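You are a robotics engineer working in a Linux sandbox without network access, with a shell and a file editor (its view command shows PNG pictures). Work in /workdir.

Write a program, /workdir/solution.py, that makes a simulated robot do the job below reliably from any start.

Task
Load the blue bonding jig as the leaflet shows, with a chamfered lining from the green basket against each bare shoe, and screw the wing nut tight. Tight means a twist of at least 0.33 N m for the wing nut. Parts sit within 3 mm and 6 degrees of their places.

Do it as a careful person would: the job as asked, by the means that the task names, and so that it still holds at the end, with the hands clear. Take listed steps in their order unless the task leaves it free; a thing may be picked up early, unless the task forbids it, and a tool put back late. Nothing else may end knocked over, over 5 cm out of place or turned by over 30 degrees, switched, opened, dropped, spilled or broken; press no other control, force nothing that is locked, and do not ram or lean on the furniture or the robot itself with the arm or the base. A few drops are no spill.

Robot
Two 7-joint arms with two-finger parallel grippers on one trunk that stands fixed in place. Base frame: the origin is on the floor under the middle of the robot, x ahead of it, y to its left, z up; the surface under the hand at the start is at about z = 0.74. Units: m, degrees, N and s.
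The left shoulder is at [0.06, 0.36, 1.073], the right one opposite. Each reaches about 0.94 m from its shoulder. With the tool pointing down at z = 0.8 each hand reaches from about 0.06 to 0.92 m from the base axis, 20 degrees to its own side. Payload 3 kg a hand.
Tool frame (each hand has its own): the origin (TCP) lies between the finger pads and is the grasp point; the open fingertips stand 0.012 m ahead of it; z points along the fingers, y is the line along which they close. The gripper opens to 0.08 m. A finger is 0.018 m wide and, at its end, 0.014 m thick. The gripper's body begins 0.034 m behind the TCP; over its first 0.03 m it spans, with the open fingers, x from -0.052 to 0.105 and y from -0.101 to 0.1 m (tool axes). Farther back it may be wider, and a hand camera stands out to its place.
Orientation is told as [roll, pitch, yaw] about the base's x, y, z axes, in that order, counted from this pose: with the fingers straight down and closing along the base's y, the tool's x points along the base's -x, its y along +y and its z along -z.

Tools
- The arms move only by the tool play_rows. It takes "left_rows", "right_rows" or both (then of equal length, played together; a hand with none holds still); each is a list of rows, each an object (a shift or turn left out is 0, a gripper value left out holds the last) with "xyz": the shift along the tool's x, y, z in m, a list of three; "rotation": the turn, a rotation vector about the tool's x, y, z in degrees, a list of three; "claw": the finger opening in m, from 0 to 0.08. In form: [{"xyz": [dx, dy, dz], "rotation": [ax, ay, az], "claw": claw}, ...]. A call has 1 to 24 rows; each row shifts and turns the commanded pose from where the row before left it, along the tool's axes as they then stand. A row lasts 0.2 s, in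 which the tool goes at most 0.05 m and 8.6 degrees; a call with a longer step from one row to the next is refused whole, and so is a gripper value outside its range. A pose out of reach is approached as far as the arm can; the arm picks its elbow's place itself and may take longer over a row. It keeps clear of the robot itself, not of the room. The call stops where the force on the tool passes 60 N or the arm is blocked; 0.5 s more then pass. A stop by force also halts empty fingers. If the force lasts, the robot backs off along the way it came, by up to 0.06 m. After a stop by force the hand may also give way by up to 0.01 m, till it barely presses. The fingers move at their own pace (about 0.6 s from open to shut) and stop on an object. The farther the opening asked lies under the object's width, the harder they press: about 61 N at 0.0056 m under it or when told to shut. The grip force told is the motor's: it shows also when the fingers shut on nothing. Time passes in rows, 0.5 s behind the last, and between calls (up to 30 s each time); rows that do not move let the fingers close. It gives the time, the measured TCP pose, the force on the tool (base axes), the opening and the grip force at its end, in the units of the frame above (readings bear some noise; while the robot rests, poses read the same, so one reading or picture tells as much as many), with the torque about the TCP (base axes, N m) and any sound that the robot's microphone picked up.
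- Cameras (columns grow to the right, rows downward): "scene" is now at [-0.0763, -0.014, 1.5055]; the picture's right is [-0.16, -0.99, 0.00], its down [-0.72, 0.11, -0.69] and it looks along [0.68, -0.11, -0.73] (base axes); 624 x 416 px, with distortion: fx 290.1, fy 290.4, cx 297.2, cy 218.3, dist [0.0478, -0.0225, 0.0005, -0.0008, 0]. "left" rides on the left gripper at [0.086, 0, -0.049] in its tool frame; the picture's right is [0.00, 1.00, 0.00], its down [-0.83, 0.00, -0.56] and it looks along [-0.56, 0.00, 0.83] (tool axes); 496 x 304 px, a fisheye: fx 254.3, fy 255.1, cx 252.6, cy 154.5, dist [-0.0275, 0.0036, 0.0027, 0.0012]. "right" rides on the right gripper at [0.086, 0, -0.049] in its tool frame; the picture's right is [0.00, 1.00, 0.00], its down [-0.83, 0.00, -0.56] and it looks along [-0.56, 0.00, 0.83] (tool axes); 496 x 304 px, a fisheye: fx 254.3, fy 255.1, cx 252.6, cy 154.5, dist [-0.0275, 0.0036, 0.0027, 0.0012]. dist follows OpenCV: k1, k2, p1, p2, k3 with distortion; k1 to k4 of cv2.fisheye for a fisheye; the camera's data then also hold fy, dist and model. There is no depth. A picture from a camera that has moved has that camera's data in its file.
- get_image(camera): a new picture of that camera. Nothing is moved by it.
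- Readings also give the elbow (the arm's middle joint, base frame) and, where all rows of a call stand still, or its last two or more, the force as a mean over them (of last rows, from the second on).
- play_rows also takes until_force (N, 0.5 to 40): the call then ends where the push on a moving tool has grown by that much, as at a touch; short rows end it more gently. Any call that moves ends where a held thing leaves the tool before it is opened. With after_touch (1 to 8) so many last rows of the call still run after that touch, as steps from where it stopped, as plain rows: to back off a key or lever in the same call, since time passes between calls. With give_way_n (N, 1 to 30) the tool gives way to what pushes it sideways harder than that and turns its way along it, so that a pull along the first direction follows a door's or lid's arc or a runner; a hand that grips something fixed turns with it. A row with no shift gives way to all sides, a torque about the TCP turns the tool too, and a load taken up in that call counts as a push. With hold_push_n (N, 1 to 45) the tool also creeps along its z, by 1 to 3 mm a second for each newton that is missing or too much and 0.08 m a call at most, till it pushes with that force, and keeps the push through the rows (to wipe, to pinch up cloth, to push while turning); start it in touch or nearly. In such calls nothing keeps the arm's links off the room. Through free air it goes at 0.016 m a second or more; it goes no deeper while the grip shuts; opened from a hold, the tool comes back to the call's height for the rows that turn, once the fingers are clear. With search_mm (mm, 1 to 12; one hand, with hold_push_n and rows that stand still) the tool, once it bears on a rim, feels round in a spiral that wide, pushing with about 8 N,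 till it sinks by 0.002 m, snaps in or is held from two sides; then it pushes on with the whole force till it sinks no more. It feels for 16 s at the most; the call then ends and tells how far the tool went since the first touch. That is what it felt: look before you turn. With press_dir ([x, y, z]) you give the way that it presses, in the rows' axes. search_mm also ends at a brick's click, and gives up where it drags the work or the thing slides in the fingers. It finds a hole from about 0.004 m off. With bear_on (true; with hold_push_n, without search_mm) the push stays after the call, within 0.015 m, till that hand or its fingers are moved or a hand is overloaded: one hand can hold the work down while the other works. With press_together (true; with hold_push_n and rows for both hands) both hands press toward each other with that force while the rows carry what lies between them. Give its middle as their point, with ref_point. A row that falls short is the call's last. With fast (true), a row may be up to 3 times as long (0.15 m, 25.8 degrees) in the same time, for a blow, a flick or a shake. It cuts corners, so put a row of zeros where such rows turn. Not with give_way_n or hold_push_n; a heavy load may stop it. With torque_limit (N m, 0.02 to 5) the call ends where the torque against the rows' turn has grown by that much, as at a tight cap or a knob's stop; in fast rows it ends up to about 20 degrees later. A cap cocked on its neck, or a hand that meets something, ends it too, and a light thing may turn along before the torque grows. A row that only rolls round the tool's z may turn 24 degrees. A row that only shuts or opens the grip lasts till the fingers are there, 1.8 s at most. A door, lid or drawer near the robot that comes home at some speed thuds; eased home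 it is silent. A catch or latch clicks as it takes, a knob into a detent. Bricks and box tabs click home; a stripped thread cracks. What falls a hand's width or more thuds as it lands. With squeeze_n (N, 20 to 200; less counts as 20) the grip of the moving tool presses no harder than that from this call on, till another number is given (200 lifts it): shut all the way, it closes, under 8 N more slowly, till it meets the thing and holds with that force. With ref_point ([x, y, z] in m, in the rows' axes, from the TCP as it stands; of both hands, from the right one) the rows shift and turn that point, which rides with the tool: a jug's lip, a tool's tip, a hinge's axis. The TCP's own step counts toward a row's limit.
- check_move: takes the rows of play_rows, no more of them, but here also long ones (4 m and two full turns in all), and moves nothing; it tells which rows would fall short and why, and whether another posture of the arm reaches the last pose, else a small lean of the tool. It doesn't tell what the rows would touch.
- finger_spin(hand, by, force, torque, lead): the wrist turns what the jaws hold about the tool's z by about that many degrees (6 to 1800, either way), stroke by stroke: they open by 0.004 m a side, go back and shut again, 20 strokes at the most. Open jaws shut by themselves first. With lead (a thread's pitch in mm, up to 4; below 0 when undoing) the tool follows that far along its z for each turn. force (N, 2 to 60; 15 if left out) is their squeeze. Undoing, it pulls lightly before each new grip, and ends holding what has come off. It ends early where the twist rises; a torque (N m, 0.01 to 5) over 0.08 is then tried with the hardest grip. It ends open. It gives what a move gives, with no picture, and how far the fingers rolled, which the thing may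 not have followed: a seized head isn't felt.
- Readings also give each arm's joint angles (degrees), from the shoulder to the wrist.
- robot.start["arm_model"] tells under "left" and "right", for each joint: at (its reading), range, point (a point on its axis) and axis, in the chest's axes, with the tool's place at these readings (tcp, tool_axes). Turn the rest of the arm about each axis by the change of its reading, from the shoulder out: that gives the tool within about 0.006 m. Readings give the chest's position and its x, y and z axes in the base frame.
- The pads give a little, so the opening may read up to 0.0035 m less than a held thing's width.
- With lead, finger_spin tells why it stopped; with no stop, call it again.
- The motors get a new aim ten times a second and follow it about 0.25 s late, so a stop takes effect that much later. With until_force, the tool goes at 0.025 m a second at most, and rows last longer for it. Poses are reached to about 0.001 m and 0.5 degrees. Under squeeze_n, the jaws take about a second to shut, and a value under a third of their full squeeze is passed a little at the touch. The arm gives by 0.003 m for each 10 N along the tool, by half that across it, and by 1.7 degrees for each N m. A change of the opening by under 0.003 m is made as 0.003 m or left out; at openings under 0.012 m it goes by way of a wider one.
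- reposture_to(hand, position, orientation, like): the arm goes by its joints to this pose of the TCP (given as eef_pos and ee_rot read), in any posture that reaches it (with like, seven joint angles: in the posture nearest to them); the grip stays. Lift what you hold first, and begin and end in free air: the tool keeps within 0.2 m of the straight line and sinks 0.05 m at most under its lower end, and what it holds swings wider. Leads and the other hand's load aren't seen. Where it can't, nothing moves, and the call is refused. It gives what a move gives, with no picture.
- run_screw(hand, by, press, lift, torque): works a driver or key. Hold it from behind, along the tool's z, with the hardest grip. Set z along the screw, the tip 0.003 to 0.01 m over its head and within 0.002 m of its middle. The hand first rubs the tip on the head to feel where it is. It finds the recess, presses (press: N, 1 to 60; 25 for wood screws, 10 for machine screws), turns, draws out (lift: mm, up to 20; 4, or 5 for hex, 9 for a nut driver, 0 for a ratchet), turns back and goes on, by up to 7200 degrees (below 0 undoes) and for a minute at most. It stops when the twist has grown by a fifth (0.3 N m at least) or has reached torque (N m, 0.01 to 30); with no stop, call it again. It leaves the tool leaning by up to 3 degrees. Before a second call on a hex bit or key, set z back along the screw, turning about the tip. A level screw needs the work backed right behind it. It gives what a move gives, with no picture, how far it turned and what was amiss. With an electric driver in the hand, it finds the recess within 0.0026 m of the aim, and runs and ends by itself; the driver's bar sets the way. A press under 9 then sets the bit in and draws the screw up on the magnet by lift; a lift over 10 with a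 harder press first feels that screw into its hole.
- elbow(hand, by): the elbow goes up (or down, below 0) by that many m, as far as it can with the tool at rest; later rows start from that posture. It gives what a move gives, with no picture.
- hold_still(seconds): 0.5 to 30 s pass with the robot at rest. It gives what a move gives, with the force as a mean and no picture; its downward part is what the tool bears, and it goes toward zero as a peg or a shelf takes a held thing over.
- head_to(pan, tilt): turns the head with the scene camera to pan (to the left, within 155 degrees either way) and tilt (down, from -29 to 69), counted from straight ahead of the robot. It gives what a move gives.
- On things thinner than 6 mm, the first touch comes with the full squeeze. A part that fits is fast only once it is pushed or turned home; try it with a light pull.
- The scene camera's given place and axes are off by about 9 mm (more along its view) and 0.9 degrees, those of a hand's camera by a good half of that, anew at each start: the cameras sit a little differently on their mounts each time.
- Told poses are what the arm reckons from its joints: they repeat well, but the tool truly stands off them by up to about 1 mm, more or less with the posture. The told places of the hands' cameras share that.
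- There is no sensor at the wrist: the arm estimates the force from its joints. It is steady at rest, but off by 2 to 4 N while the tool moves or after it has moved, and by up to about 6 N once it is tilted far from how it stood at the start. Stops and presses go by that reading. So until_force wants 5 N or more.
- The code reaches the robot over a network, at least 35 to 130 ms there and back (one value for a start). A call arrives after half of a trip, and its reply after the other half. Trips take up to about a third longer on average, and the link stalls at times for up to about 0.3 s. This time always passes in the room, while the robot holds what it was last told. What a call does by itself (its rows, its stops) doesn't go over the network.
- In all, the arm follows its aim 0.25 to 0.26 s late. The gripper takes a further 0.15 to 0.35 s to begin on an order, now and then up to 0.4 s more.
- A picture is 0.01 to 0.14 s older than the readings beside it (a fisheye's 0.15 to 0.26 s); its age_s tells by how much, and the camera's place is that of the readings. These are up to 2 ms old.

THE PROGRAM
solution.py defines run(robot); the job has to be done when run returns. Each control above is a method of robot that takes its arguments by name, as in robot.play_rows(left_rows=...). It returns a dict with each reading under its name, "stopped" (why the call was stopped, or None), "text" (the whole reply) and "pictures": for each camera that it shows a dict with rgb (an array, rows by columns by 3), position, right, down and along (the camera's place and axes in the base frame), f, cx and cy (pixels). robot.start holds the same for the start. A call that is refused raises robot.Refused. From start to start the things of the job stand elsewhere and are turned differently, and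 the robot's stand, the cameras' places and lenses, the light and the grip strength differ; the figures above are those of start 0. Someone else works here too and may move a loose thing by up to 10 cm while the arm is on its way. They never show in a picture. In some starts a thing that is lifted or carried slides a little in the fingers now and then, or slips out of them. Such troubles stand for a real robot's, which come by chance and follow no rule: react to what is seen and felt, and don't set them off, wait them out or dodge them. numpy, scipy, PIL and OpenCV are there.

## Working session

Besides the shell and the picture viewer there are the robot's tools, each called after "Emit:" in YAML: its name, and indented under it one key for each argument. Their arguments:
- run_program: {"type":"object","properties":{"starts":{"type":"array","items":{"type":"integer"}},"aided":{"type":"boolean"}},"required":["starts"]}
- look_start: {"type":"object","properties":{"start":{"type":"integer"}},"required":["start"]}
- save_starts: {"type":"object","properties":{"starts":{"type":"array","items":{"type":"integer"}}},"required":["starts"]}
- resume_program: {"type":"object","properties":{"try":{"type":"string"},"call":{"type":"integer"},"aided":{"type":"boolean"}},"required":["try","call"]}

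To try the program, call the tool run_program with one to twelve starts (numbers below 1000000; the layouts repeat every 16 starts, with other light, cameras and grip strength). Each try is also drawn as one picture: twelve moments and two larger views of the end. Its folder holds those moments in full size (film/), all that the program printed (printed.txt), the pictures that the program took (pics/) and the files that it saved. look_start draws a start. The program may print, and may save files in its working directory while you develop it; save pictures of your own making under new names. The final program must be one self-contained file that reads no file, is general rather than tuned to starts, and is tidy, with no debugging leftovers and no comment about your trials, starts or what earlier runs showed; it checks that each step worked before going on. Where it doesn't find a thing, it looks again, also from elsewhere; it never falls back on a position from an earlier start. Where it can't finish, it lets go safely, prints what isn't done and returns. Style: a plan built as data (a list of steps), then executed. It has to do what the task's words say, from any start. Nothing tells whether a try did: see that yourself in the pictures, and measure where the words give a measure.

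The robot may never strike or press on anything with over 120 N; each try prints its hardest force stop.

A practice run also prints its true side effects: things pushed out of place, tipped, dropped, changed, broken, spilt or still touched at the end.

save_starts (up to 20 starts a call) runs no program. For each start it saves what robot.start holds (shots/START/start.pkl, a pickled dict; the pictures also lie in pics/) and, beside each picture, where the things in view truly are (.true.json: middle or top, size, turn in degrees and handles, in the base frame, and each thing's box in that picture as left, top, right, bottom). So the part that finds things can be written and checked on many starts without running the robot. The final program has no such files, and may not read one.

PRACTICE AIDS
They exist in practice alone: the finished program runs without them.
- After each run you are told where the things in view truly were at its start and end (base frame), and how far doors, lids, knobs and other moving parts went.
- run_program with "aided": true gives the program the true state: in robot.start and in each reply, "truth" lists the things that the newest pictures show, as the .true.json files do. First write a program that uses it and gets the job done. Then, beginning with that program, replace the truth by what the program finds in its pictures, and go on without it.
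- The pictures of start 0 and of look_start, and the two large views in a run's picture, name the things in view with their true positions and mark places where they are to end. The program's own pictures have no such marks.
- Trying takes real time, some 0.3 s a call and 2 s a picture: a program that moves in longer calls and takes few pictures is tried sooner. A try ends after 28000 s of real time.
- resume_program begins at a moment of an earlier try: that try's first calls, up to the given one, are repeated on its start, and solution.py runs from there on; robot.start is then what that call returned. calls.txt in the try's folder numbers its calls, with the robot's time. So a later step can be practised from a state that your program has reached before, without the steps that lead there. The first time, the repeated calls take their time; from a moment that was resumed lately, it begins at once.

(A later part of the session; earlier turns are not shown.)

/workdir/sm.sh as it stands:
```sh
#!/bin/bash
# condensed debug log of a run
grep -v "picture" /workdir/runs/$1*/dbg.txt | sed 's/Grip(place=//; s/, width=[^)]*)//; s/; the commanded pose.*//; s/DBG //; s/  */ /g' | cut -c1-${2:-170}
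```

Emit:
run_program:
  starts: [17,18,20,21,22,25,28,30]

```text
start 17: the program ran to its end; ended at 519 s after 284 calls; force stops 0; side effects: none; picture: runs/020_start17/film.png
truly, at the start (base frame, m): clamp ring middle [0.876, -0.028, 0.75], turned 146.0 degrees; spreader cone middle [0.737, 0.161, 0.756], turned 49.0 degrees; chamfered lining middle [0.49, 0.114, 0.756], turned 47.0 degrees; bare clutch shoe middle [0.7, -0.134, 0.753], turned -176.0 degrees; chamfered lining middle [0.515, 0.164, 0.756], turned 54.0 degrees; bare clutch shoe middle [0.832, -0.17, 0.753], turned -55.0 degrees; chamfered lining middle [0.556, 0.202, 0.756], turned 61.0 degrees; bare clutch shoe middle [0.746, -0.231, 0.753], turned -103.0 degrees; thick washer middle [0.6, -0.028, 0.757], turned 144.0 degrees; wing nut middle [0.797, 0.123, 0.755], turned -39.0 degrees; washer rest middle [0.6, -0.028, 0.749], turned -36.0 degrees; green basket middle [0.52, 0.163, 0.781], turned 53.0 degrees
truly, at the end (base frame, m): clamp ring middle [0.706, 0.049, 0.764], turned 112.0 degrees; spreader cone middle [0.706, 0.049, 0.777], turned 131.0 degrees; chamfered lining middle [0.754, 0.042, 0.767], turned -9.0 degrees; bare clutch shoe middle [0.695, 0.079, 0.767], turned 111.0 degrees; chamfered lining middle [0.677, 0.011, 0.767], turned -128.0 degrees; bare clutch shoe middle [0.738, 0.044, 0.767], turned -9.0 degrees; chamfered lining middle [0.689, 0.093, 0.767], turned 111.0 degrees; bare clutch shoe middle [0.687, 0.024, 0.767], turned -128.0 degrees; thick washer middle [0.707, 0.049, 0.792], turned -105.0 degrees; wing nut middle [0.707, 0.049, 0.805], turned 85.0 degrees; door lever middle [0.563, 0.835, 1.024], turned to -0.0 degrees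 (shut 0.0, open 40.0); door middle [0.337, 1.015, 1.002], turned to 0.0 degrees (shut 0.0, open 100.0)
truly, parts that move: door lever turns from 0 (shut) to 40 (open) degrees: -0 at the start, -0 to -0 on the way, -0 at the end; door turns from 0 (shut) to 100 (open) degrees: 0 at the start, 0 to 0 on the way, 0 at the end; brown mailer left inner wall turns from 90 (shut) to 0 (open) degrees: 0 at the start, 0 to 0 on the way, 0 at the end; brown mailer left wall top turns from 90 (shut) to 0 (open) degrees: 0 at the start, 0 to 0 on the way, 0 at the end; brown mailer left front ear turns from 90 (shut) to 0 (open) degrees: -0 at the start, -0 to -0 on the way, -0 at the end; brown mailer left outer wall turns from 90 (shut) to 0 (open) degrees: 0 at the start, 0 to 0 on the way, 0 at the end
ALL DONE

start 18: the program ran to its end; ended at 610 s after 348 calls; force stops 0; side effects: none; picture: runs/020_start18/film.png
truly, at the start (base frame, m): clamp ring middle [0.646, -0.173, 0.745], turned 104.0 degrees; spreader cone middle [0.644, 0.066, 0.751], turned -162.0 degrees; chamfered lining middle [0.406, 0.206, 0.751], turned 2.0 degrees; bare clutch shoe middle [0.527, -0.061, 0.748], turned 97.0 degrees; chamfered lining middle [0.459, 0.224, 0.751], turned 9.0 degrees; bare clutch shoe middle [0.393, -0.075, 0.748], turned -7.0 degrees; chamfered lining middle [0.515, 0.221, 0.751], turned 16.0 degrees; bare clutch shoe middle [0.524, -0.235, 0.748], turned -74.0 degrees; thick washer middle [0.363, 0.049, 0.752], turned 83.0 degrees; wing nut middle [0.697, -0.052, 0.749], turned -56.0 degrees; green basket middle [0.462, 0.219, 0.776], turned 8.0 degrees; red-taped bundle middle [0.545, -0.304, 0.748], turned -96.0 degrees; washer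 rest middle [0.363, 0.049, 0.744], turned -97.0 degrees; blue-taped bundle middle [0.67, -0.348, 0.748], turned -94.0 degrees; leaflet middle [0.84, 0.146, 0.871], turned -91.0 degrees; brown mailer left inner wall middle [0.514, -0.412, 0.739], turned to 0.0 degrees (shut 90.0, open 0.0)
truly, at the end (base frame, m): clamp ring middle [0.521, 0.043, 0.759], turned 125.0 degrees; spreader cone middle [0.522, 0.043, 0.772], turned 128.0 degrees; chamfered lining middle [0.542, 0.086, 0.762], turned 66.0 degrees; bare clutch shoe middle [0.535, 0.073, 0.762], turned 65.0 degrees; chamfered lining middle [0.549, 0.005, 0.762], turned -55.0 degrees; bare clutch shoe middle [0.49, 0.041, 0.762], turned -175.0 degrees; chamfered lining middle [0.474, 0.039, 0.762], turned -176.0 degrees; bare clutch shoe middle [0.54, 0.017, 0.762], turned -54.0 degrees; thick washer middle [0.521, 0.043, 0.787], turned 87.0 degrees; wing nut middle [0.521, 0.044, 0.8], turned -172.0 degrees; brown mailer front wall middle [0.445, -0.607, 0.739], turned to 0.0 degrees (shut 90.0, open 0.0); brown mailer right front ear middle [0.458, -0.725, 0.739], turned to -0.0 degrees (shut 90.0, open 0.0); brown mailer left front ear middle [0.435, -0.488, 0.739], turned to -0.0 degrees (shut 90.0, open 0.0); brown mailer middle [0.532, -0.598, 0.739], turned -84.0 degrees; brown mailer right outer wall middle [0.544, -0.723, 0.739], turned to 0.0 degrees (shut 90.0, open 0.0); brown mailer right wall top middle [0.547, -0.754, 0.739], turned to 0.0 degrees (shut 90.0, open 0.0)
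truly, parts that move: brown mailer left inner wall turns from 90 (shut) to 0 (open) degrees: 0 at the start, 0 to 0 on the way, 0 at the end; brown mailer front wall turns from 90 (shut) to 0 (open) degrees: 0 at the start, 0 to 0 on the way, 0 at the end; brown mailer right front ear turns from 90 (shut) to 0 (open) degrees: -0 at the start, -0 to -0 on the way, -0 at the end; brown mailer left front ear turns from 90 (shut) to 0 (open) degrees: -0 at the start, -0 to -0 on the way, -0 at the end; brown mailer right outer wall turns from 90 (shut) to 0 (open) degrees: 0 at the start, 0 to 0 on the way, 0 at the end; brown mailer right wall top turns from 90 (shut) to 0 (open) degrees: 0 at the start, 0 to 0 on the way, 0 at the end; brown mailer left wall top turns from 90 (shut) to 0 (open) degrees: 0 at the start, 0 to 0 on the way, 0 at the end; brown mailer left outer wall turns from 90 (shut) to 0 (open) degrees: 0 at the start, 0 to 0 on the way, 0 at the end
Trouble: the right arm was held up: stopped in row 5 (right hand): the held thing left the tool; the commanded pose is now the measured one.
Trouble: the shoe has moved.
ALL DONE

start 20: the program ran to its end; ended at 497 s after 287 calls; force stops 0; side effects: none; picture: runs/020_start20/film.png
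truly, at the start (base frame, m): clamp ring middle [0.589, -0.168, 0.754], turned 118.0 degrees; spreader cone middle [0.65, 0.078, 0.76], turned -5.0 degrees; chamfered lining middle [0.376, 0.181, 0.76], turned 2.0 degrees; bare clutch shoe middle [0.355, -0.101, 0.757], turned 179.0 degrees; chamfered lining middle [0.429, 0.199, 0.76], turned 9.0 degrees; bare clutch shoe middle [0.459, -0.229, 0.757], turned -89.0 degrees; chamfered lining middle [0.485, 0.196, 0.76], turned 16.0 degrees; bare clutch shoe middle [0.36, -0.214, 0.757], turned 109.0 degrees; thick washer middle [0.436, -0.111, 0.761], turned 94.0 degrees; wing nut middle [0.667, -0.038, 0.759], turned -4.0 degrees; green basket middle [0.431, 0.194, 0.785], turned 8.0 degrees; leaflet middle [0.828, 0.109, 0.88], turned -79.0 degrees; washer rest middle [0.436, -0.111, 0.753], turned -86.0 degrees; red-taped bundle middle [0.505, -0.328, 0.757], turned -96.0 degrees; blue-taped bundle middle [0.63, -0.372, 0.757], turned -94.0 degrees
truly, at the end (base frame, m): clamp ring middle [0.483, 0.02, 0.768], turned 139.0 degrees; spreader cone middle [0.483, 0.021, 0.781], turned -90.0 degrees; chamfered lining middle [0.503, 0.062, 0.771], turned 64.0 degrees; bare clutch shoe middle [0.451, 0.017, 0.771], turned -174.0 degrees; chamfered lining middle [0.51, -0.018, 0.771], turned -54.0 degrees; bare clutch shoe middle [0.502, -0.007, 0.771], turned -55.0 degrees; chamfered lining middle [0.437, 0.015, 0.771], turned -174.0 degrees; bare clutch shoe middle [0.496, 0.05, 0.771], turned 65.0 degrees; thick washer middle [0.483, 0.02, 0.796], turned 99.0 degrees; wing nut middle [0.483, 0.02, 0.809], turned -11.0 degrees; brown mailer front wall middle [0.404, -0.63, 0.748], turned to 0.0 degrees (shut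 90.0, open 0.0); brown mailer right front ear middle [0.416, -0.749, 0.748], turned to -0.0 degrees (shut 90.0, open 0.0); brown mailer left front ear middle [0.394, -0.511, 0.748], turned to -0.0 degrees (shut 90.0, open 0.0); brown mailer middle [0.49, -0.622, 0.748], turned -85.0 degrees; brown mailer right outer wall middle [0.502, -0.746, 0.748], turned to 0.0 degrees (shut 90.0, open 0.0); brown mailer right wall top middle [0.505, -0.778, 0.748], turned to 0.0 degrees (shut 90.0, open 0.0)
truly, parts that move: brown mailer front wall turns from 90 (shut) to 0 (open) degrees: 0 at the start, 0 to 0 on the way, 0 at the end; brown mailer right front ear turns from 90 (shut) to 0 (open) degrees: -0 at the start, -0 to -0 on the way, -0 at the end; brown mailer left front ear turns from 90 (shut) to 0 (open) degrees: -0 at the start, -0 to -0 on the way, -0 at the end; brown mailer right outer wall turns from 90 (shut) to 0 (open) degrees: 0 at the start, 0 to 0 on the way, 0 at the end; brown mailer right wall top turns from 90 (shut) to 0 (open) degrees: 0 at the start, 0 to 0 on the way, 0 at the end; brown mailer left inner wall turns from 90 (shut) to 0 (open) degrees: 0 at the start, 0 to 0 on the way, 0 at the end; brown mailer left wall top turns from 90 (shut) to 0 (open) degrees: 0 at the start, 0 to 0 on the way, 0 at the end; brown mailer left outer wall turns from 90 (shut) to 0 (open) degrees: 0 at the start, 0 to 0 on the way, 0 at the end
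ALL DONE

start 21: the program ran to its end; ended at 343 s after 193 calls; force stops 0; side effects: none; picture: runs/020_start21/film.png
truly, at the start (base frame, m): clamp ring middle [0.711, -0.201, 0.752], turned 86.0 degrees; spreader cone middle [0.575, -0.163, 0.758], turned -96.0 degrees; chamfered lining middle [0.506, 0.184, 0.758], turned -4.0 degrees; bare clutch shoe middle [0.45, -0.087, 0.755], turned 121.0 degrees; chamfered lining middle [0.561, 0.196, 0.758], turned 3.0 degrees; bare clutch shoe middle [0.45, -0.169, 0.755], turned -60.0 degrees; chamfered lining middle [0.616, 0.187, 0.758], turned 10.0 degrees; bare clutch shoe middle [0.476, -0.27, 0.755], turned 147.0 degrees; thick washer middle [0.422, -0.005, 0.759], turned 111.0 degrees; wing nut middle [0.667, 0.021, 0.756], turned -47.0 degrees; green basket middle [0.563, 0.191, 0.783], turned 2.0 degrees; red-taped bundle middle [0.601, -0.333, 0.755], turned 85.0 degrees; washer rest middle [0.422, -0.005, 0.751], turned -69.0 degrees; blue-taped bundle middle [0.727, -0.371, 0.755], turned -93.0 degrees
truly, at the end (base frame, m): clamp ring middle [0.573, 0.018, 0.766], turned 105.0 degrees; spreader cone middle [0.575, -0.163, 0.758], turned -96.0 degrees; chamfered lining middle [0.525, 0.013, 0.769], turned -173.0 degrees; bare clutch shoe middle [0.586, 0.048, 0.769], turned 66.0 degrees; chamfered lining middle [0.6, -0.02, 0.769], turned -56.0 degrees; bare clutch shoe middle [0.593, -0.008, 0.769], turned -54.0 degrees; chamfered lining middle [0.616, 0.187, 0.758], turned 10.0 degrees; bare clutch shoe middle [0.541, 0.015, 0.769], turned -174.0 degrees; thick washer middle [0.422, -0.005, 0.759], turned 111.0 degrees; wing nut middle [0.667, 0.021, 0.756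], turned -47.0 degrees; brown mailer front wall middle [0.505, -0.633, 0.746], turned to 0.0 degrees (shut 90.0, open 0.0); brown mailer right front ear middle [0.519, -0.751, 0.746], turned to -0.0 degrees (shut 90.0, open 0.0); brown mailer left front ear middle [0.493, -0.514, 0.746], turned to -0.0 degrees (shut 90.0, open 0.0); brown mailer middle [0.591, -0.623, 0.746], turned -84.0 degrees
truly, parts that move: brown mailer front wall turns from 90 (shut) to 0 (open) degrees: 0 at the start, 0 to 0 on the way, 0 at the end; brown mailer right front ear turns from 90 (shut) to 0 (open) degrees: -0 at the start, -0 to -0 on the way, -0 at the end; brown mailer left front ear turns from 90 (shut) to 0 (open) degrees: -0 at the start, -0 to -0 on the way, -0 at the end; brown mailer left inner wall turns from 90 (shut) to 0 (open) degrees: 0 at the start, 0 to 0 on the way, 0 at the end; brown mailer left wall top turns from 90 (shut) to 0 (open) degrees: 0 at the start, 0 to 0 on the way, 0 at the end; brown mailer left outer wall turns from 90 (shut) to 0 (open) degrees: 0 at the start, 0 to 0 on the way, 0 at the end; brown mailer left back ear turns from 90 (shut) to 0 (open) degrees: 0 at the start, 0 to 0 on the way, 0 at the end
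Trouble: the right arm was held up: stopped in row 6 (right hand): the held thing left the tool; the commanded pose is now the measured one.
Trouble: no hand can bring the lining to its seat.
Trouble: no hand can bring the lining to its seat.
Trouble: no hand can bring the lining to its seat.
Trouble: no hand can bring the lining to its seat.
Trouble: no hand can bring the lining to its seat.
Trouble: no hand can bring the lining to its seat.
Trouble: no hand can bring the lining to its seat.
Trouble: no hand can bring the lining to its seat.
NOT DONE stand the third lining between a shoe and the ring

start 22: the program ran to its end; ended at 575 s after 319 calls; force stops 0; side effects: none; picture: runs/020_start22/film.png
truly, at the start (base frame, m): clamp ring middle [0.879, -0.066, 0.741], turned 138.0 degrees; spreader cone middle [0.696, 0.144, 0.747], turned 25.0 degrees; chamfered lining middle [0.478, 0.174, 0.747], turned 42.0 degrees; bare clutch shoe middle [0.672, -0.178, 0.744], turned -41.0 degrees; chamfered lining middle [0.507, 0.221, 0.747], turned 49.0 degrees; bare clutch shoe middle [0.768, -0.123, 0.744], turned 40.0 degrees; chamfered lining middle [0.552, 0.255, 0.747], turned 56.0 degrees; bare clutch shoe middle [0.805, -0.298, 0.744], turned 115.0 degrees; thick washer middle [0.516, -0.043, 0.748], turned 161.0 degrees; wing nut middle [0.854, 0.048, 0.745], turned -112.0 degrees; green basket middle [0.512, 0.219, 0.772], turned 48.0 degrees; washer rest middle [0.516, -0.043, 0.74], turned -19.0 degrees; leaflet middle [0.89, 0.274, 0.866], turned -51.0 degrees; door lever middle [0.579, 0.812, 1.014], turned to -0.0 degrees (shut 0.0, open 40.0); red-taped bundle middle [0.907, -0.229, 0.744], turned -55.0 degrees
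truly, at the end (base frame, m): clamp ring middle [0.658, 0.016, 0.755], turned 93.0 degrees; spreader cone middle [0.659, 0.017, 0.768], turned 13.0 degrees; chamfered lining middle [0.705, 0.004, 0.757], turned -15.0 degrees; bare clutch shoe middle [0.691, 0.009, 0.758], turned -13.0 degrees; chamfered lining middle [0.625, -0.018, 0.757], turned -134.0 degrees; bare clutch shoe middle [0.649, 0.047, 0.758], turned 107.0 degrees; chamfered lining middle [0.644, 0.061, 0.757], turned 108.0 degrees; bare clutch shoe middle [0.636, -0.007, 0.758], turned -133.0 degrees; thick washer middle [0.658, 0.016, 0.782], turned 117.0 degrees; wing nut middle [0.658, 0.016, 0.796], turned -180.0 degrees; door lever middle [0.579, 0.812, 1.014], turned to -0.0 degrees (shut 0.0, open 40.0); door middle [0.368, 1.009, 0.993], turned to 0.0 degrees (shut 0.0, open 100.0)
truly, parts that move: door lever turns from 0 (shut) to 40 (open) degrees: -0 at the start, -0 to -0 on the way, -0 at the end; door turns from 0 (shut) to 100 (open) degrees: 0 at the start, 0 to 0 on the way, 0 at the end; brown mailer left inner wall turns from 90 (shut) to 0 (open) degrees: 0 at the start, 0 to 0 on the way, 0 at the end; brown mailer left wall top turns from 90 (shut) to 0 (open) degrees: 0 at the start, 0 to 0 on the way, 0 at the end; brown mailer left outer wall turns from 90 (shut) to 0 (open) degrees: 0 at the start, 0 to 0 on the way, 0 at the end; brown mailer left front ear turns from 90 (shut) to 0 (open) degrees: -0 at the start, -0 to -0 on the way, -0 at the end; brown mailer left back ear turns from 90 (shut) to 0 (open) degrees: 0 at the start, 0 to 0 on the way, 0 at the end
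Trouble: the shoe has moved.
Trouble: no hand can bring the washer to its seat.
ALL DONE

start 25: the program ran to its end; ended at 468 s after 273 calls; force stops 0; side effects: none; picture: runs/020_start25/film.png
truly, at the start (base frame, m): clamp ring middle [0.625, -0.583, 0.745], turned 74.0 degrees; spreader cone middle [0.666, -0.337, 0.751], turned -5.0 degrees; chamfered lining middle [0.487, -0.189, 0.751], turned 0.0 degrees; bare clutch shoe middle [0.377, -0.491, 0.748], turned 173.0 degrees; chamfered lining middle [0.541, -0.173, 0.751], turned 7.0 degrees; bare clutch shoe middle [0.474, -0.529, 0.748], turned -84.0 degrees; chamfered lining middle [0.596, -0.177, 0.751], turned 14.0 degrees; bare clutch shoe middle [0.447, -0.622, 0.748], turned -43.0 degrees; thick washer middle [0.41, -0.39, 0.752], turned 112.0 degrees; wing nut middle [0.662, -0.467, 0.749], turned -176.0 degrees; green basket middle [0.543, -0.178, 0.776], turned 6.0 degrees; washer rest middle [0.41, -0.39, 0.744], turned -68.0 degrees; red-taped bundle middle [0.548, -0.737, 0.748], turned -97.0 degrees
truly, at the end (base frame, m): clamp ring middle [0.529, -0.389, 0.759], turned 93.0 degrees; spreader cone middle [0.53, -0.388, 0.772], turned -75.0 degrees; chamfered lining middle [0.483, -0.393, 0.762], turned -173.0 degrees; bare clutch shoe middle [0.498, -0.391, 0.762], turned -175.0 degrees; chamfered lining middle [0.556, -0.427, 0.762], turned -56.0 degrees; bare clutch shoe middle [0.548, -0.415, 0.762], turned -55.0 degrees; chamfered lining middle [0.549, -0.346, 0.762], turned 65.0 degrees; bare clutch shoe middle [0.544, -0.359, 0.762], turned 65.0 degrees; thick washer middle [0.529, -0.389, 0.787], turned 85.0 degrees; wing nut middle [0.53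, -0.389, 0.8], turned -36.0 degrees; red-taped bundle middle [0.548, -0.737, 0.748], turned -97.0 degrees; brown mailer left inner wall middle [0.515, -0.844, 0.739], turned to 0.0 degrees (shut 90.0, open 0.0); washer rest middle [0.41, -0.39, 0.744], turned -68.0 degrees; brown mailer left front ear middle [0.435, -0.919, 0.739], turned to -0.0 degrees (shut 90.0, open 0.0)
truly, parts that move: brown mailer left inner wall turns from 90 (shut) to 0 (open) degrees: 0 at the start, 0 to 0 on the way, 0 at the end; brown mailer left front ear turns from 90 (shut) to 0 (open) degrees: -0 at the start, -0 to -0 on the way, -0 at the end; brown mailer left wall top turns from 90 (shut) to 0 (open) degrees: 0 at the start, 0 to 0 on the way, 0 at the end; brown mailer left outer wall turns from 90 (shut) to 0 (open) degrees: 0 at the start, 0 to 0 on the way, 0 at the end; brown mailer left back ear turns from 90 (shut) to 0 (open) degrees: 0 at the start, 0 to 0 on the way, 0 at the end; brown mailer left lid wing turns from 90 (shut) to 0 (open) degrees: 0 at the start, 0 to 0 on the way, 0 at the end
ALL DONE

start 28: the program ran to its end; ended at 317 s after 172 calls; force stops 0; side effects: none; picture: runs/020_start28/film.png
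truly, at the start (base frame, m): clamp ring middle [0.849, -0.159, 0.747], turned 142.0 degrees; spreader cone middle [0.823, 0.045, 0.753], turned 136.0 degrees; chamfered lining middle [0.486, 0.118, 0.753], turned 23.0 degrees; bare clutch shoe middle [0.679, -0.168, 0.75], turned 91.0 degrees; chamfered lining middle [0.53, 0.153, 0.753], turned 30.0 degrees; bare clutch shoe middle [0.658, -0.273, 0.75], turned 21.0 degrees; chamfered lining middle [0.583, 0.171, 0.753], turned 37.0 degrees; bare clutch shoe middle [0.772, -0.363, 0.75], turned 130.0 degrees; thick washer middle [0.542, -0.077, 0.754], turned 156.0 degrees; wing nut middle [0.799, -0.052, 0.751], turned -91.0 degrees; washer rest middle [0.542, -0.077, 0.746], turned -24.0 degrees; green basket middle [0.534, 0.15, 0.778], turned 29.0 degrees; red-taped bundle middle [0.871, -0.315, 0.75], turned -62.0 degrees; leaflet middle [0.91, 0.191, 0.873], turned -47.0 degrees
truly, at the end (base frame, m): clamp ring middle [0.655, -0.041, 0.761], turned 122.0 degrees; spreader cone middle [0.823, 0.045, 0.753], turned 136.0 degrees; chamfered lining middle [0.485, 0.118, 0.753], turned 23.0 degrees; bare clutch shoe middle [0.65, -0.009, 0.764], turned 100.0 degrees; chamfered lining middle [0.7, -0.056, 0.764], turned -20.0 degrees; bare clutch shoe middle [0.686, -0.053, 0.764], turned -21.0 degrees; chamfered lining middle [0.493, 0.142, 0.753], turned 32.0 degrees; bare clutch shoe middle [0.631, -0.063, 0.764], turned -141.0 degrees; thick washer middle [0.542, -0.077, 0.754], turned 156.0 degrees; wing nut middle [0.799, -0.052, 0.751], turned -91.0 degrees; door middle [0.491, 0.98, 0.999], turned to 0.0 degrees (shut 0.0, open 100.0); door lever middle [0.675, 0.758, 1.021], turned to -0.0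 degrees (shut 0.0, open 40.0)
truly, parts that move: door turns from 0 (shut) to 100 (open) degrees: 0 at the start, 0 to 0 on the way, 0 at the end; door lever turns from 0 (shut) to 40 (open) degrees: -0 at the start, -0 to -0 on the way, -0 at the end; brown mailer left inner wall turns from 90 (shut) to 0 (open) degrees: 0 at the start, 0 to 0 on the way, 0 at the end; brown mailer left wall top turns from 90 (shut) to 0 (open) degrees: 0 at the start, 0 to 0 on the way, 0 at the end; brown mailer left back ear turns from 90 (shut) to 0 (open) degrees: 0 at the start, 0 to 0 on the way, 0 at the end; brown mailer left front ear turns from 90 (shut) to 0 (open) degrees: -0 at the start, -0 to -0 on the way, -0 at the end; brown mailer left outer wall turns from 90 (shut) to 0 (open) degrees: 0 at the start, 0 to 0 on the way, 0 at the end
Trouble: no hand can bring the lining to its seat.
Trouble: no hand can bring the lining to its seat.
Trouble: no hand can bring the lining to its seat.
Trouble: no hand can bring the lining to its seat.
Trouble: no hand can bring the lining to its seat.
Trouble: the fingers met something at the lining.
Trouble: the fingers met something at the lining.
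Trouble: the fingers met something at the lining.
NOT DONE stand the second lining between a shoe and the ring

start 30: the program ran to its end; ended at 514 s after 287 calls; force stops 0; side effects: none; picture: runs/020_start30/film.png
truly, at the start (base frame, m): clamp ring middle [0.592, -0.239, 0.749], turned -45.0 degrees; spreader cone middle [0.617, 0.044, 0.755], turned 65.0 degrees; chamfered lining middle [0.444, 0.215, 0.755], turned -5.0 degrees; bare clutch shoe middle [0.424, -0.167, 0.752], turned -89.0 degrees; chamfered lining middle [0.499, 0.226, 0.755], turned 2.0 degrees; bare clutch shoe middle [0.349, -0.213, 0.752], turned -1.0 degrees; chamfered lining middle [0.554, 0.217, 0.755], turned 9.0 degrees; bare clutch shoe middle [0.437, -0.274, 0.752], turned 135.0 degrees; thick washer middle [0.371, -0.075, 0.756], turned 96.0 degrees; wing nut middle [0.64, -0.086, 0.753], turned -50.0 degrees; green basket middle [0.5, 0.221, 0.78], turned 1.0 degrees; leaflet middle [0.811, 0.084, 0.874], turned -94.0 degrees; washer rest middle [0.371, -0.075, 0.748], turned -84.0 degrees; red-taped bundle middle [0.471, -0.367, 0.752], turned 77.0 degrees
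truly, at the end (base frame, m): clamp ring middle [0.489, -0.015, 0.763], turned -16.0 degrees; spreader cone middle [0.49, -0.015, 0.776], turned 33.0 degrees; chamfered lining middle [0.443, -0.014, 0.765], turned 179.0 degrees; bare clutch shoe middle [0.505, -0.043, 0.766], turned -61.0 degrees; chamfered lining middle [0.512, -0.055, 0.765], turned -60.0 degrees; bare clutch shoe middle [0.506, 0.013, 0.766], turned 59.0 degrees; chamfered lining middle [0.515, 0.026, 0.765], turned 60.0 degrees; bare clutch shoe middle [0.458, -0.014, 0.766], turned 178.0 degrees; thick washer middle [0.49, -0.014, 0.791], turned 95.0 degrees; wing nut middle [0.49, -0.015, 0.804], turned 9.0 degrees; brown mailer front wall middle [0.336, -0.651, 0.743], turned to 0.0 degrees (shut 90.0, open 0.0); brown mailer right front ear middle [0.335, -0.77, 0.743], turned to -0.0 degrees (shut 90.0, open 0.0); brown mailer middle [0.424, -0.653, 0.743], turned -91.0 degrees; brown mailer left front ear middle [0.34, -0.532, 0.743], turned to -0.0 degrees (shut 90.0, open 0.0); brown mailer right outer wall middle [0.421, -0.778, 0.743], turned to 0.0 degrees (shut 90.0, open 0.0); brown mailer left outer wall middle [0.426, -0.528, 0.743], turned to 0.0 degrees (shut 90.0, open 0.0)
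truly, parts that move: brown mailer front wall turns from 90 (shut) to 0 (open) degrees: 0 at the start, 0 to 0 on the way, 0 at the end; brown mailer left front ear turns from 90 (shut) to 0 (open) degrees: -0 at the start, -0 to -0 on the way, -0 at the end; brown mailer right outer wall turns from 90 (shut) to 0 (open) degrees: 0 at the start, 0 to 0 on the way, 0 at the end; brown mailer left outer wall turns from 90 (shut) to 0 (open) degrees: 0 at the start, 0 to 0 on the way, 0 at the end; brown mailer right wall top turns from 90 (shut) to 0 (open) degrees: 0 at the start, 0 to 0 on the way, 0 at the end; brown mailer right front ear turns from 90 (shut) to 0 (open) degrees: -0 at the start, -0 to -0 on the way, -0 at the end; brown mailer left inner wall turns from 90 (shut) to 0 (open) degrees: 0 at the start, 0 to 0 on the way, 0 at the end; brown mailer left wall top turns from 90 (shut) to 0 (open) degrees: 0 at the start, 0 to 0 on the way, 0 at the end
ALL DONE
```

```bash
cd /workdir; ./sm.sh 020_start28 200 | sed -n '/step 6/,$p' | sed "s/\[('spreader.*'wing nut', [0-9.]*)//" | head -70; ./sm.sh 020_start21 | sed -n '/step 8/,$p' | head -8
```

```text
== step 6 stand the first lining between a shoe and the ring call 98 cpu 29
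survey [0.53 0.15 0.74] [('washer', 1.76), ('wing nut', 1.9), ('spreader cone', 1.47), ('lining', 1.95), ('lining', 1.87), ('lining', 1.7)]
choose lining 2.5 ('right', (51.7, 0, 12), yaw=90, 6)
again lining 1.92 [ 0.54 -0.05 -0.04 -0. -0. 0.17]
close 0.92 365 [-0.15 -0.17 0.02 -0. 0. 0.08]
grasp off [-0.42 0.09 0.04 -0.09 0.1 -0.06] 0.0
width 3.9
held 0.88 229 [ 0.03 -0.1 -0.17 0.06 0.62 0.63]
held 0.89 229 [ 0.43 -0.06 -0.65 0.06 0.5 0.39]
line up [ 0.34 0.14 -0.17 -0.04 0.08 0.04] [0.64 0.18 0.06 0.15 0.52 0.71]
lowered 8.984375 0.0 9.846899525501662 [-0.4 -1.2 -0.4]
seated lining 0.96 [-0.95 2.72 -0.76 0.44 0.36 -0.07] 2.9413919482604354 0.57512455253432
== step 7 stand the second lining between a shoe and the ring call 119 cpu 33
choose lining 7.1 ('right', (51.7, 0, 12), yaw=90, 6)
again lining 0.0 [10.6 -7.17 0.02 -0. 0. 12.29]
choose lining 3.3 ('right', (51.7, 0, 12), yaw=90, 6)
again lining 0.0 [15.03 -8.23 0. -0. -0. 12.81]
choose lining inf None
choose lining 2.3 ('right', (51.7, 0, 12), yaw=90, 0)
choose lining 2.4 ('right', (51.7, 0, 12), yaw=270, 0)
choose lining 2.1 ('right', (51.7, 0, 12), yaw=270, 0)
choose lining 1.8 ('right', (51.7, 0, 12), yaw=270, 0)
choose lining 1.6 ('right', (51.7, 0, 12), yaw=270, 0)
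choose lining 1.7 ('right', (51.7, 0, 12), yaw=270, 0)
choose lining 2.1 ('right', (51.7, 0, 12), yaw=270, 0)
choose lining 2.2 ('right', (51.7, 0, 12), yaw=90, 0)
choose lining inf None
choose lining 6.4 ('right', (51.7, 0, 12), yaw=90, 0)
choose lining 6.7 ('right', (51.7, 0, 12), yaw=270, 0)
choose lining 5.8 ('right', (51.7, 0, 12), yaw=90, 18)
choose lining 5.4 ('right', (51.7, 0, 12), yaw=270, -6)
choose lining 5.3 ('right', (51.7, 0, 12), yaw=270, 0)
choose lining 5.4 ('right', (51.7, 0, 12), yaw=270, 6)
choose lining 4.9 ('right', (51.7, 0, 12), yaw=270, 18)
choose lining 7.0 ('right', (51.7, 0, 12), yaw=90, -6)
choose lining inf None
choose lining 2.4 ('right', (51.7, 0, 12), yaw=90, 0)
choose lining 2.4 ('right', (51.7, 0, 12), yaw=270, 0)
choose lining 2.0 ('right', (51.7, 0, 12), yaw=270, 0)
choose lining 1.7 ('right', (51.7, 0, 12), yaw=270, 0)
choose lining 1.6 ('right', (51.7, 0, 12), yaw=270, 0)
choose lining 1.8 ('right', (51.7, 0, 12), yaw=270, 0)
choose lining 2.1 ('right', (51.7, 0, 12), yaw=270, 0)
choose lining 2.2 ('right', (51.7, 0, 12), yaw=90, 0)
choose lining inf None
choose lining 2.4 ('right', (51.7, 0, 12), yaw=90, 0)
choose lining 2.3 ('right', (51.7, 0, 12), yaw=270, 0)
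choose lining 2.0 ('right', (51.7, 0, 12), yaw=270, 0)
choose lining 1.6 ('right', (51.7, 0, 12), yaw=270, 0)
choose lining 1.6 ('right', (51.7, 0, 12), yaw=270, 0)
choose lining 1.9 ('right', (51.7, 0, 12), yaw=270, 0)
choose lining 2.2 ('right', (51.7, 0, 12), yaw=270, 0)
choose lining 2.2 ('right', (51.7, 0, 12), yaw=90, 0)
choose lining inf None
Trouble: no hand can bring the lining to its seat.
survey [0.53 0.15 0.74] [('washer', 1.76), ('wing nut', 1.9), ('spreader cone', 1.47), ('lining', 1.75), ('lining', 1.7)]
choose lining inf None
choose lining 2.3 ('right', (51.7, 0, 12), yaw=90, 0)
choose lining 2.4 ('right', (51.7, 0, 12), yaw=270, 0)
choose lining 2.1 ('right', (51.7, 0, 12), yaw=270, 0)
choose lining 1.8 ('right', (51.7, 0, 12), yaw=270, 0)
choose lining 1.6 ('right', (51.7, 0, 12), yaw=270, 0)
choose lining 1.7 ('right', (51.7, 0, 12), yaw=270, 0)
choose lining 2.1 ('right', (51.7, 0, 12), yaw=270, 0)
choose lining 2.2 ('right', (51.7, 0, 12), yaw=90, 0)
choose lining inf None
choose lining 6.4 ('right', (51.7, 0, 12), yaw=90, 0)
choose lining 6.7 ('right', (51.7, 0, 12), yaw=270, 0)
choose lining 5.8 ('right', (51.7, 0, 12), yaw=90, 18)
choose lining 5.4 ('right', (51.7, 0, 12), yaw=270, -6)
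== step 8 stand the third lining between a shoe and the ring call 162 cpu 45
choose lining inf None
choose lining inf None
choose lining inf None
choose lining inf None
choose lining inf None
choose lining inf None
choose lining inf None
```

```bash
cd /workdir/dev && ls && wc -l p[0-9]*_*.py && cat p1_geom.py p2_models.py
```

```text
base.py
c1.py
c2.py
c3.py
c4.py
c5.py
c6.py
c7.py
c8.py
d1.py
d2.py
d3.py
d4.py
d5.py
d6.py
data.py
devrun.py
dv.py
io_.py
lg.py
m1.py
m2.py
m3.py
m4.py
m5.py
m6.py
mont.py
p1_geom.py
p2_models.py
p3_vision.py
p4_find.py
p5_hand.py
p6_kinds.py
p7_bench.py
p8_job.py
shapefit.py
t1.py
t2.py
t3.py
t4.py
  211 p1_geom.py
   35 p2_models.py
  189 p3_vision.py
  176 p4_find.py
  193 p5_hand.py
   94 p6_kinds.py
  196 p7_bench.py
  433 p8_job.py
 1527 total
import itertools
from dataclasses import dataclass

import cv2
import numpy as np
from scipy.ndimage import uniform_filter1d
from scipy.optimize import least_squares
from scipy.spatial import cKDTree
from scipy.spatial.transform import Rotation

MM = 0.001
UP = np.array([0.0, 0.0, 1.0])


# ---------------------------------------------------------------- poses (4 x 4 matrices)

def shift(x=0.0, y=0.0, z=0.0):
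    pose = np.eye(4)
    pose[:3, 3] = x, y, z
    return pose


def turn(x=0.0, y=0.0, z=0.0):
    """A turn by a rotation vector in degrees."""
    pose = np.eye(4)
    pose[:3, :3] = Rotation.from_rotvec([x, y, z], degrees=True).as_matrix()
    return pose


def nudge(six):
    """A shift (mm) followed by a turn (degrees)."""
    return shift(*np.multiply(six[:3], MM)) @ turn(*six[3:])


def as_six(pose):
    return np.r_[pose[:3, 3] / MM, Rotation.from_matrix(pose[:3, :3]).as_rotvec(degrees=True)]


def inv(pose):
    out = np.eye(4)
    out[:3, :3] = pose[:3, :3].T
    out[:3, 3] = -pose[:3, :3].T @ pose[:3, 3]
    return out


def carry(pose, points):
    return np.asarray(points, float) @ pose[:3, :3].T + pose[:3, 3]


def heading(pose):
    return np.degrees(np.arctan2(pose[1, 0], pose[0, 0]))


def lean(pose):
    """The angle between a pose's z and the vertical."""
    return np.degrees(np.arccos(np.clip(pose[2, 2], -1, 1)))


def wrap(angle, period=360.0):
    return (angle + period / 2) % period - period / 2


def polar(radius, angle):
    angle = np.radians(angle)
    return np.stack([radius * np.cos(angle), radius * np.sin(angle)], -1)


# ---------------------------------------------------------------- solids (dimensions in mm)

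EDGE_STEP = 0.8


def along(start, end):
    """Evenly spaced points on a straight edge, and their tangents."""
    start, end = np.asarray(start, float), np.asarray(end, float)
    length = np.linalg.norm(end - start)
    count = max(2, int(length / EDGE_STEP))
    part = (np.arange(count)[:, None] + 0.5) / count
    return start + part * (end - start), np.tile((end - start) / length, (count, 1))


def arc(radius, first=0.0, last=360.0, centre=(0.0, 0.0)):
    count = max(8, int(np.radians(abs(last - first)) * radius / EDGE_STEP))
    return polar(radius, np.linspace(first, last, count + 1)) + centre


def line(start, end):
    count = max(2, int(np.linalg.norm(np.subtract(end, start)) / EDGE_STEP))
    return np.linspace(start, end, count + 1)


def at_height(curve, height):
    """A flat curve as an edge at a height: its points and tangents."""
    tangents = np.gradient(curve, axis=0)
    tangents /= np.linalg.norm(tangents, axis=1)[:, None]
    return np.c_[curve, np.full(len(curve), height)], np.c_[tangents, np.zeros(len(curve))]


class Region:
    """A flat area with a quick inside test; it is a little lean, so that no edge hides itself."""
    CELL = 0.1

    def __init__(self, outlines):
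        self.origin = np.min(outlines[0], 0) - 1.0
        size = ((np.max(outlines[0], 0) + 1.0 - self.origin) / self.CELL).astype(int)
        cells = np.zeros(size[::-1], np.uint8)
        cv2.fillPoly(cells, [np.round((o - self.origin) / self.CELL).astype(np.int32) for o in outlines], 1)
        self.cells = cv2.erode(cells, cv2.getStructuringElement(cv2.MORPH_ELLIPSE, (7, 7))) > 0

    def holds(self, u, v):
        col = np.clip((u - self.origin[0]) / self.CELL + 0.5, 0, self.cells.shape[1] - 1).astype(int)
        row = np.clip((v - self.origin[1]) / self.CELL + 0.5, 0, self.cells.shape[0] - 1).astype(int)
        return self.cells[row, col]


class Prism:
    """A closed chain of curves drawn out along z, with holes given as chains."""

    def __init__(self, chain, low, high, holes=(), place=np.eye(4)):
        self.chain, self.low, self.high, self.place = chain, low, high, place
        self.holes = [np.vstack([curve[:-1] for curve in hole]) for hole in holes]
        self.region = Region([np.vstack(chain)] + self.holes)

    def holds(self, points):
        x, y, z = np.moveaxis(points, -1, 0)
        return self.region.holds(x, y) & (z > self.low + 0.25) & (z < self.high - 0.25)

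    def edges(self, eye):
        found = [at_height(c, z) for z in (self.high, self.low) for c in self.chain + self.holes]
        for curve in self.chain:
            step, ray = np.diff(curve, axis=0), curve[:-1] - eye[:2]
            facing = np.sign(step[:, 0] * ray[:, 1] - step[:, 1] * ray[:, 0])
            for corner in [curve[0], *curve[1:-1][facing[1:] * facing[:-1] < 0]]:
                found.append(along([*corner, self.low], [*corner, self.high]))
        return found


class Lathe:
    """A closed profile of (radius, height) turned about z."""

    def __init__(self, profile, place=np.eye(4)):
        self.profile, self.place = np.array(profile, float), place
        self.region = Region([np.where(self.profile[:, :1] > 0, self.profile, self.profile - [2, 0])])

    def holds(self, points):
        return self.region.holds(np.hypot(points[..., 0], points[..., 1]), points[..., 2])

    def edges(self, eye):
        found = [at_height(arc(r), z) for r, z in self.profile if r > 0]
        bearing, away = np.degrees(np.arctan2(eye[1], eye[0])), np.hypot(*eye[:2])
        for (r0, z0), (r1, z1) in zip(self.profile, self.profile[1:]):
            if min(r0, r1) > 0 and abs(z1 - z0) > 3:
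                at_eye = r0 + (r1 - r0) * (eye[2] - z0) / (z1 - z0)
                if abs(at_eye) < away:
                    spread = np.degrees(np.arccos(at_eye / away))
                    for side in (bearing - spread, bearing + spread):
                        found.append(along([*polar(r0, side), z0], [*polar(r1, side), z1]))
        return found


class Shape:
    """Solids and painted lines that make up one thing; points go in and out in metres."""

    def __init__(self, solids, marks=()):
        self.solids, self.marks = solids, list(marks)
        self.points = self.edges(np.array([0.3, 0.2, 0.5]))[0]
        self.box = np.array([self.points.min(0) - MM, self.points.max(0) + MM])
        self.middle = self.box.mean(0)
        cells = np.stack(np.meshgrid(*(np.arange(a, b, 2.5 * MM) for a, b in self.box.T)), -1).reshape(-1, 3)
        cells = cells[self.holds(cells)]
        skin = [~self.holds(cells + 2.5 * MM * way) for way in np.vstack([np.eye(3), -np.eye(3)])]
        self.cloud = np.vstack([self.points[::2], cells[np.any(skin, 0)][::3]])

    def holds(self, points):
        inside = np.all((points > self.box[0]) & (points < self.box[1]), -1)
        near = points[inside] / MM
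        inside[inside] = np.any([s.holds(carry(inv(s.place), near)) for s in self.solids], 0)
        return inside

    def edges(self, eye):
        """Points on the creases and outlines seen from eye, their tangents, and each one's curve."""
        found = list(self.marks)
        for solid in self.solids:
            found += [(carry(solid.place, p), t @ solid.place[:3, :3].T)
                      for p, t in solid.edges(carry(inv(solid.place), eye / MM))]
        curve = np.concatenate([np.full(len(p), i) for i, (p, _) in enumerate(found)])
        return np.vstack([p for p, _ in found]) * MM, np.vstack([t for _, t in found]), curve


def polygon(corners):
    return [line(a, b) for a, b in zip(corners, [*corners[1:], corners[0]])]


def block(x, y, z, place=np.eye(4)):
    return Prism(polygon([(x[0], y[0]), (x[1], y[0]), (x[1], y[1]), (x[0], y[1])]), *z, place=place)


def sector(inner, outer, half):
    return [arc(outer, -half, half), line(polar(outer, half), polar(inner, half)),
            arc(inner, half, -half), line(polar(inner, -half), polar(outer, -half))]


def rounded(half_x, half_y, radius):
    """The chain round a rectangle with round corners."""
    corners = [arc(radius, 90 * i, 90 * i + 90, (sx * (half_x - radius), sy * (half_y - radius)))
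               for i, (sx, sy) in enumerate([(1, 1), (-1, 1), (-1, -1), (1, -1)])]
    return [c for a, b in zip(corners, corners[1:] + corners[:1]) for c in (a, line(a[-1], b[0]))]


def peg(radius, height, taper, tip, at=(0.0, 0.0)):
    return Lathe([(0, 0), (radius, 0), (radius, height - taper), (tip, height), (0, height)], shift(*at))


# ---------------------------------------------------------------- the things of the job

PLATE, PLATE_THICK, STUD_HEIGHT, SHOE_HEIGHT = 74.0, 13.0, 51.2, 19.5
STATIONS = (60.0, 180.0, 300.0)
PIN_CIRCLE, BUSH_ANGLE, HOLE_ANGLE = 38.25, -40.0, 30.0

JIG = Shape(
    [block((-PLATE, PLATE), (-PLATE, PLATE), (-PLATE_THICK, 0)), peg(4.9, STUD_HEIGHT, 1.2, 3.9)]
    + [peg(3.77, 16.1, 3.0, 2.5, polar(PIN_CIRCLE, a + BUSH_ANGLE)) for a in STATIONS]
    + [peg(3.7, 12.3, 2.5, 2.5, polar(PIN_CIRCLE, a + HOLE_ANGLE)) for a in STATIONS]
    + [Prism(sector(49.7, 54.1, 22.8), 0, 4.8, place=turn(z=a - 60)) for a in STATIONS]
    + [Prism(sector(49.8, 53.1, 21.3), 4.8, 8.0, place=turn(z=a - 60)) for a in STATIONS]
    + [Lathe([(0, 0), (5.2, 0), (5.2, 3.2), (0, 3.2)], shift(x, y)) for x in (-65, 65) for y in (-65, 65)])
BUSH, HOLE = polar(PIN_CIRCLE, BUSH_ANGLE), polar(PIN_CIRCLE, HOLE_ANGLE)
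SHOE = Shape([Prism(sector(26.0, 48.6, 51.5), 0, SHOE_HEIGHT, [[arc(4.25, centre=BUSH)], [arc(4.42, centre=HOLE)]])],
             [at_height(arc(6.06, centre=BUSH), SHOE_HEIGHT)])
RING = Shape([Lathe([(54.7, 0), (60.4, 0), (60.4, 13.5), (55.1, 13.5)])])
LINING = Shape([Prism([arc(54.2, -29.3, 29.3), line(polar(54.2, 29.3), polar(51.8, 34.6)),
                       line(polar(51.8, 34.6), polar(50, 34.6)), arc(50, 34.6, -34.6),
                       line(polar(50, -34.6), polar(51.8, -34.6)), line(polar(51.8, -34.6), polar(54.2, -29.3))], 0, 19.2)])
CONE = Shape([Lathe([(5.4, 0), (19.8, 0), (25.0, 13.0), (28.7, 13.0), (28.7, 16.0), (14.9, 17.0), (14.9, 25.9),
                     (5.4, 25.9)])])
WASHER = Shape([Lathe([(5.4, 0), (14.9, 0), (14.9, 3.5), (5.4, 3.5)])])
WING = polygon([(9, 1.4), (17, 4.1), (24.3, 13), (24.3, 19), (21.5, 22.2), (16.6, 22.2), (9, 11)])
NUT = Shape([Lathe([(5.2, 0), (10.3, 0), (10.3, 10.3), (5.2, 10.3)])]
            + [Prism(WING, -1.9, 1.9, place=turn(z=a) @ turn(x=90)) for a in (0, 180)])
REST = Shape([block((-21.6, 21.6), (-21.8, 21.8), (0, 3.2)), block((-21.6, 21.6), (-7.2, 7.2), (3.2, 11.5))])
BASKET = Shape([Prism(rounded(145.7, 98.9, 35), 71, 75, [rounded(140, 93.2, 29)])])

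FINGER = Shape([Prism(polygon([(-0.4, 10.4), (-0.4, -4.8), (7.65, -4.8), (18.3, -21.6), (12.1, -21.6), (12.1, -36),
                               (25.9, -36), (25.9, -20.85), (13.8, -3.0), (13.8, 10.4)]), -8.45, 8.45,
                      place=turn(z=90) @ turn(x=90))],
               [along((x, 8.9, -4.8), (x, 8.9, 10.4)) for x in (-8.45, 8.45)])
```

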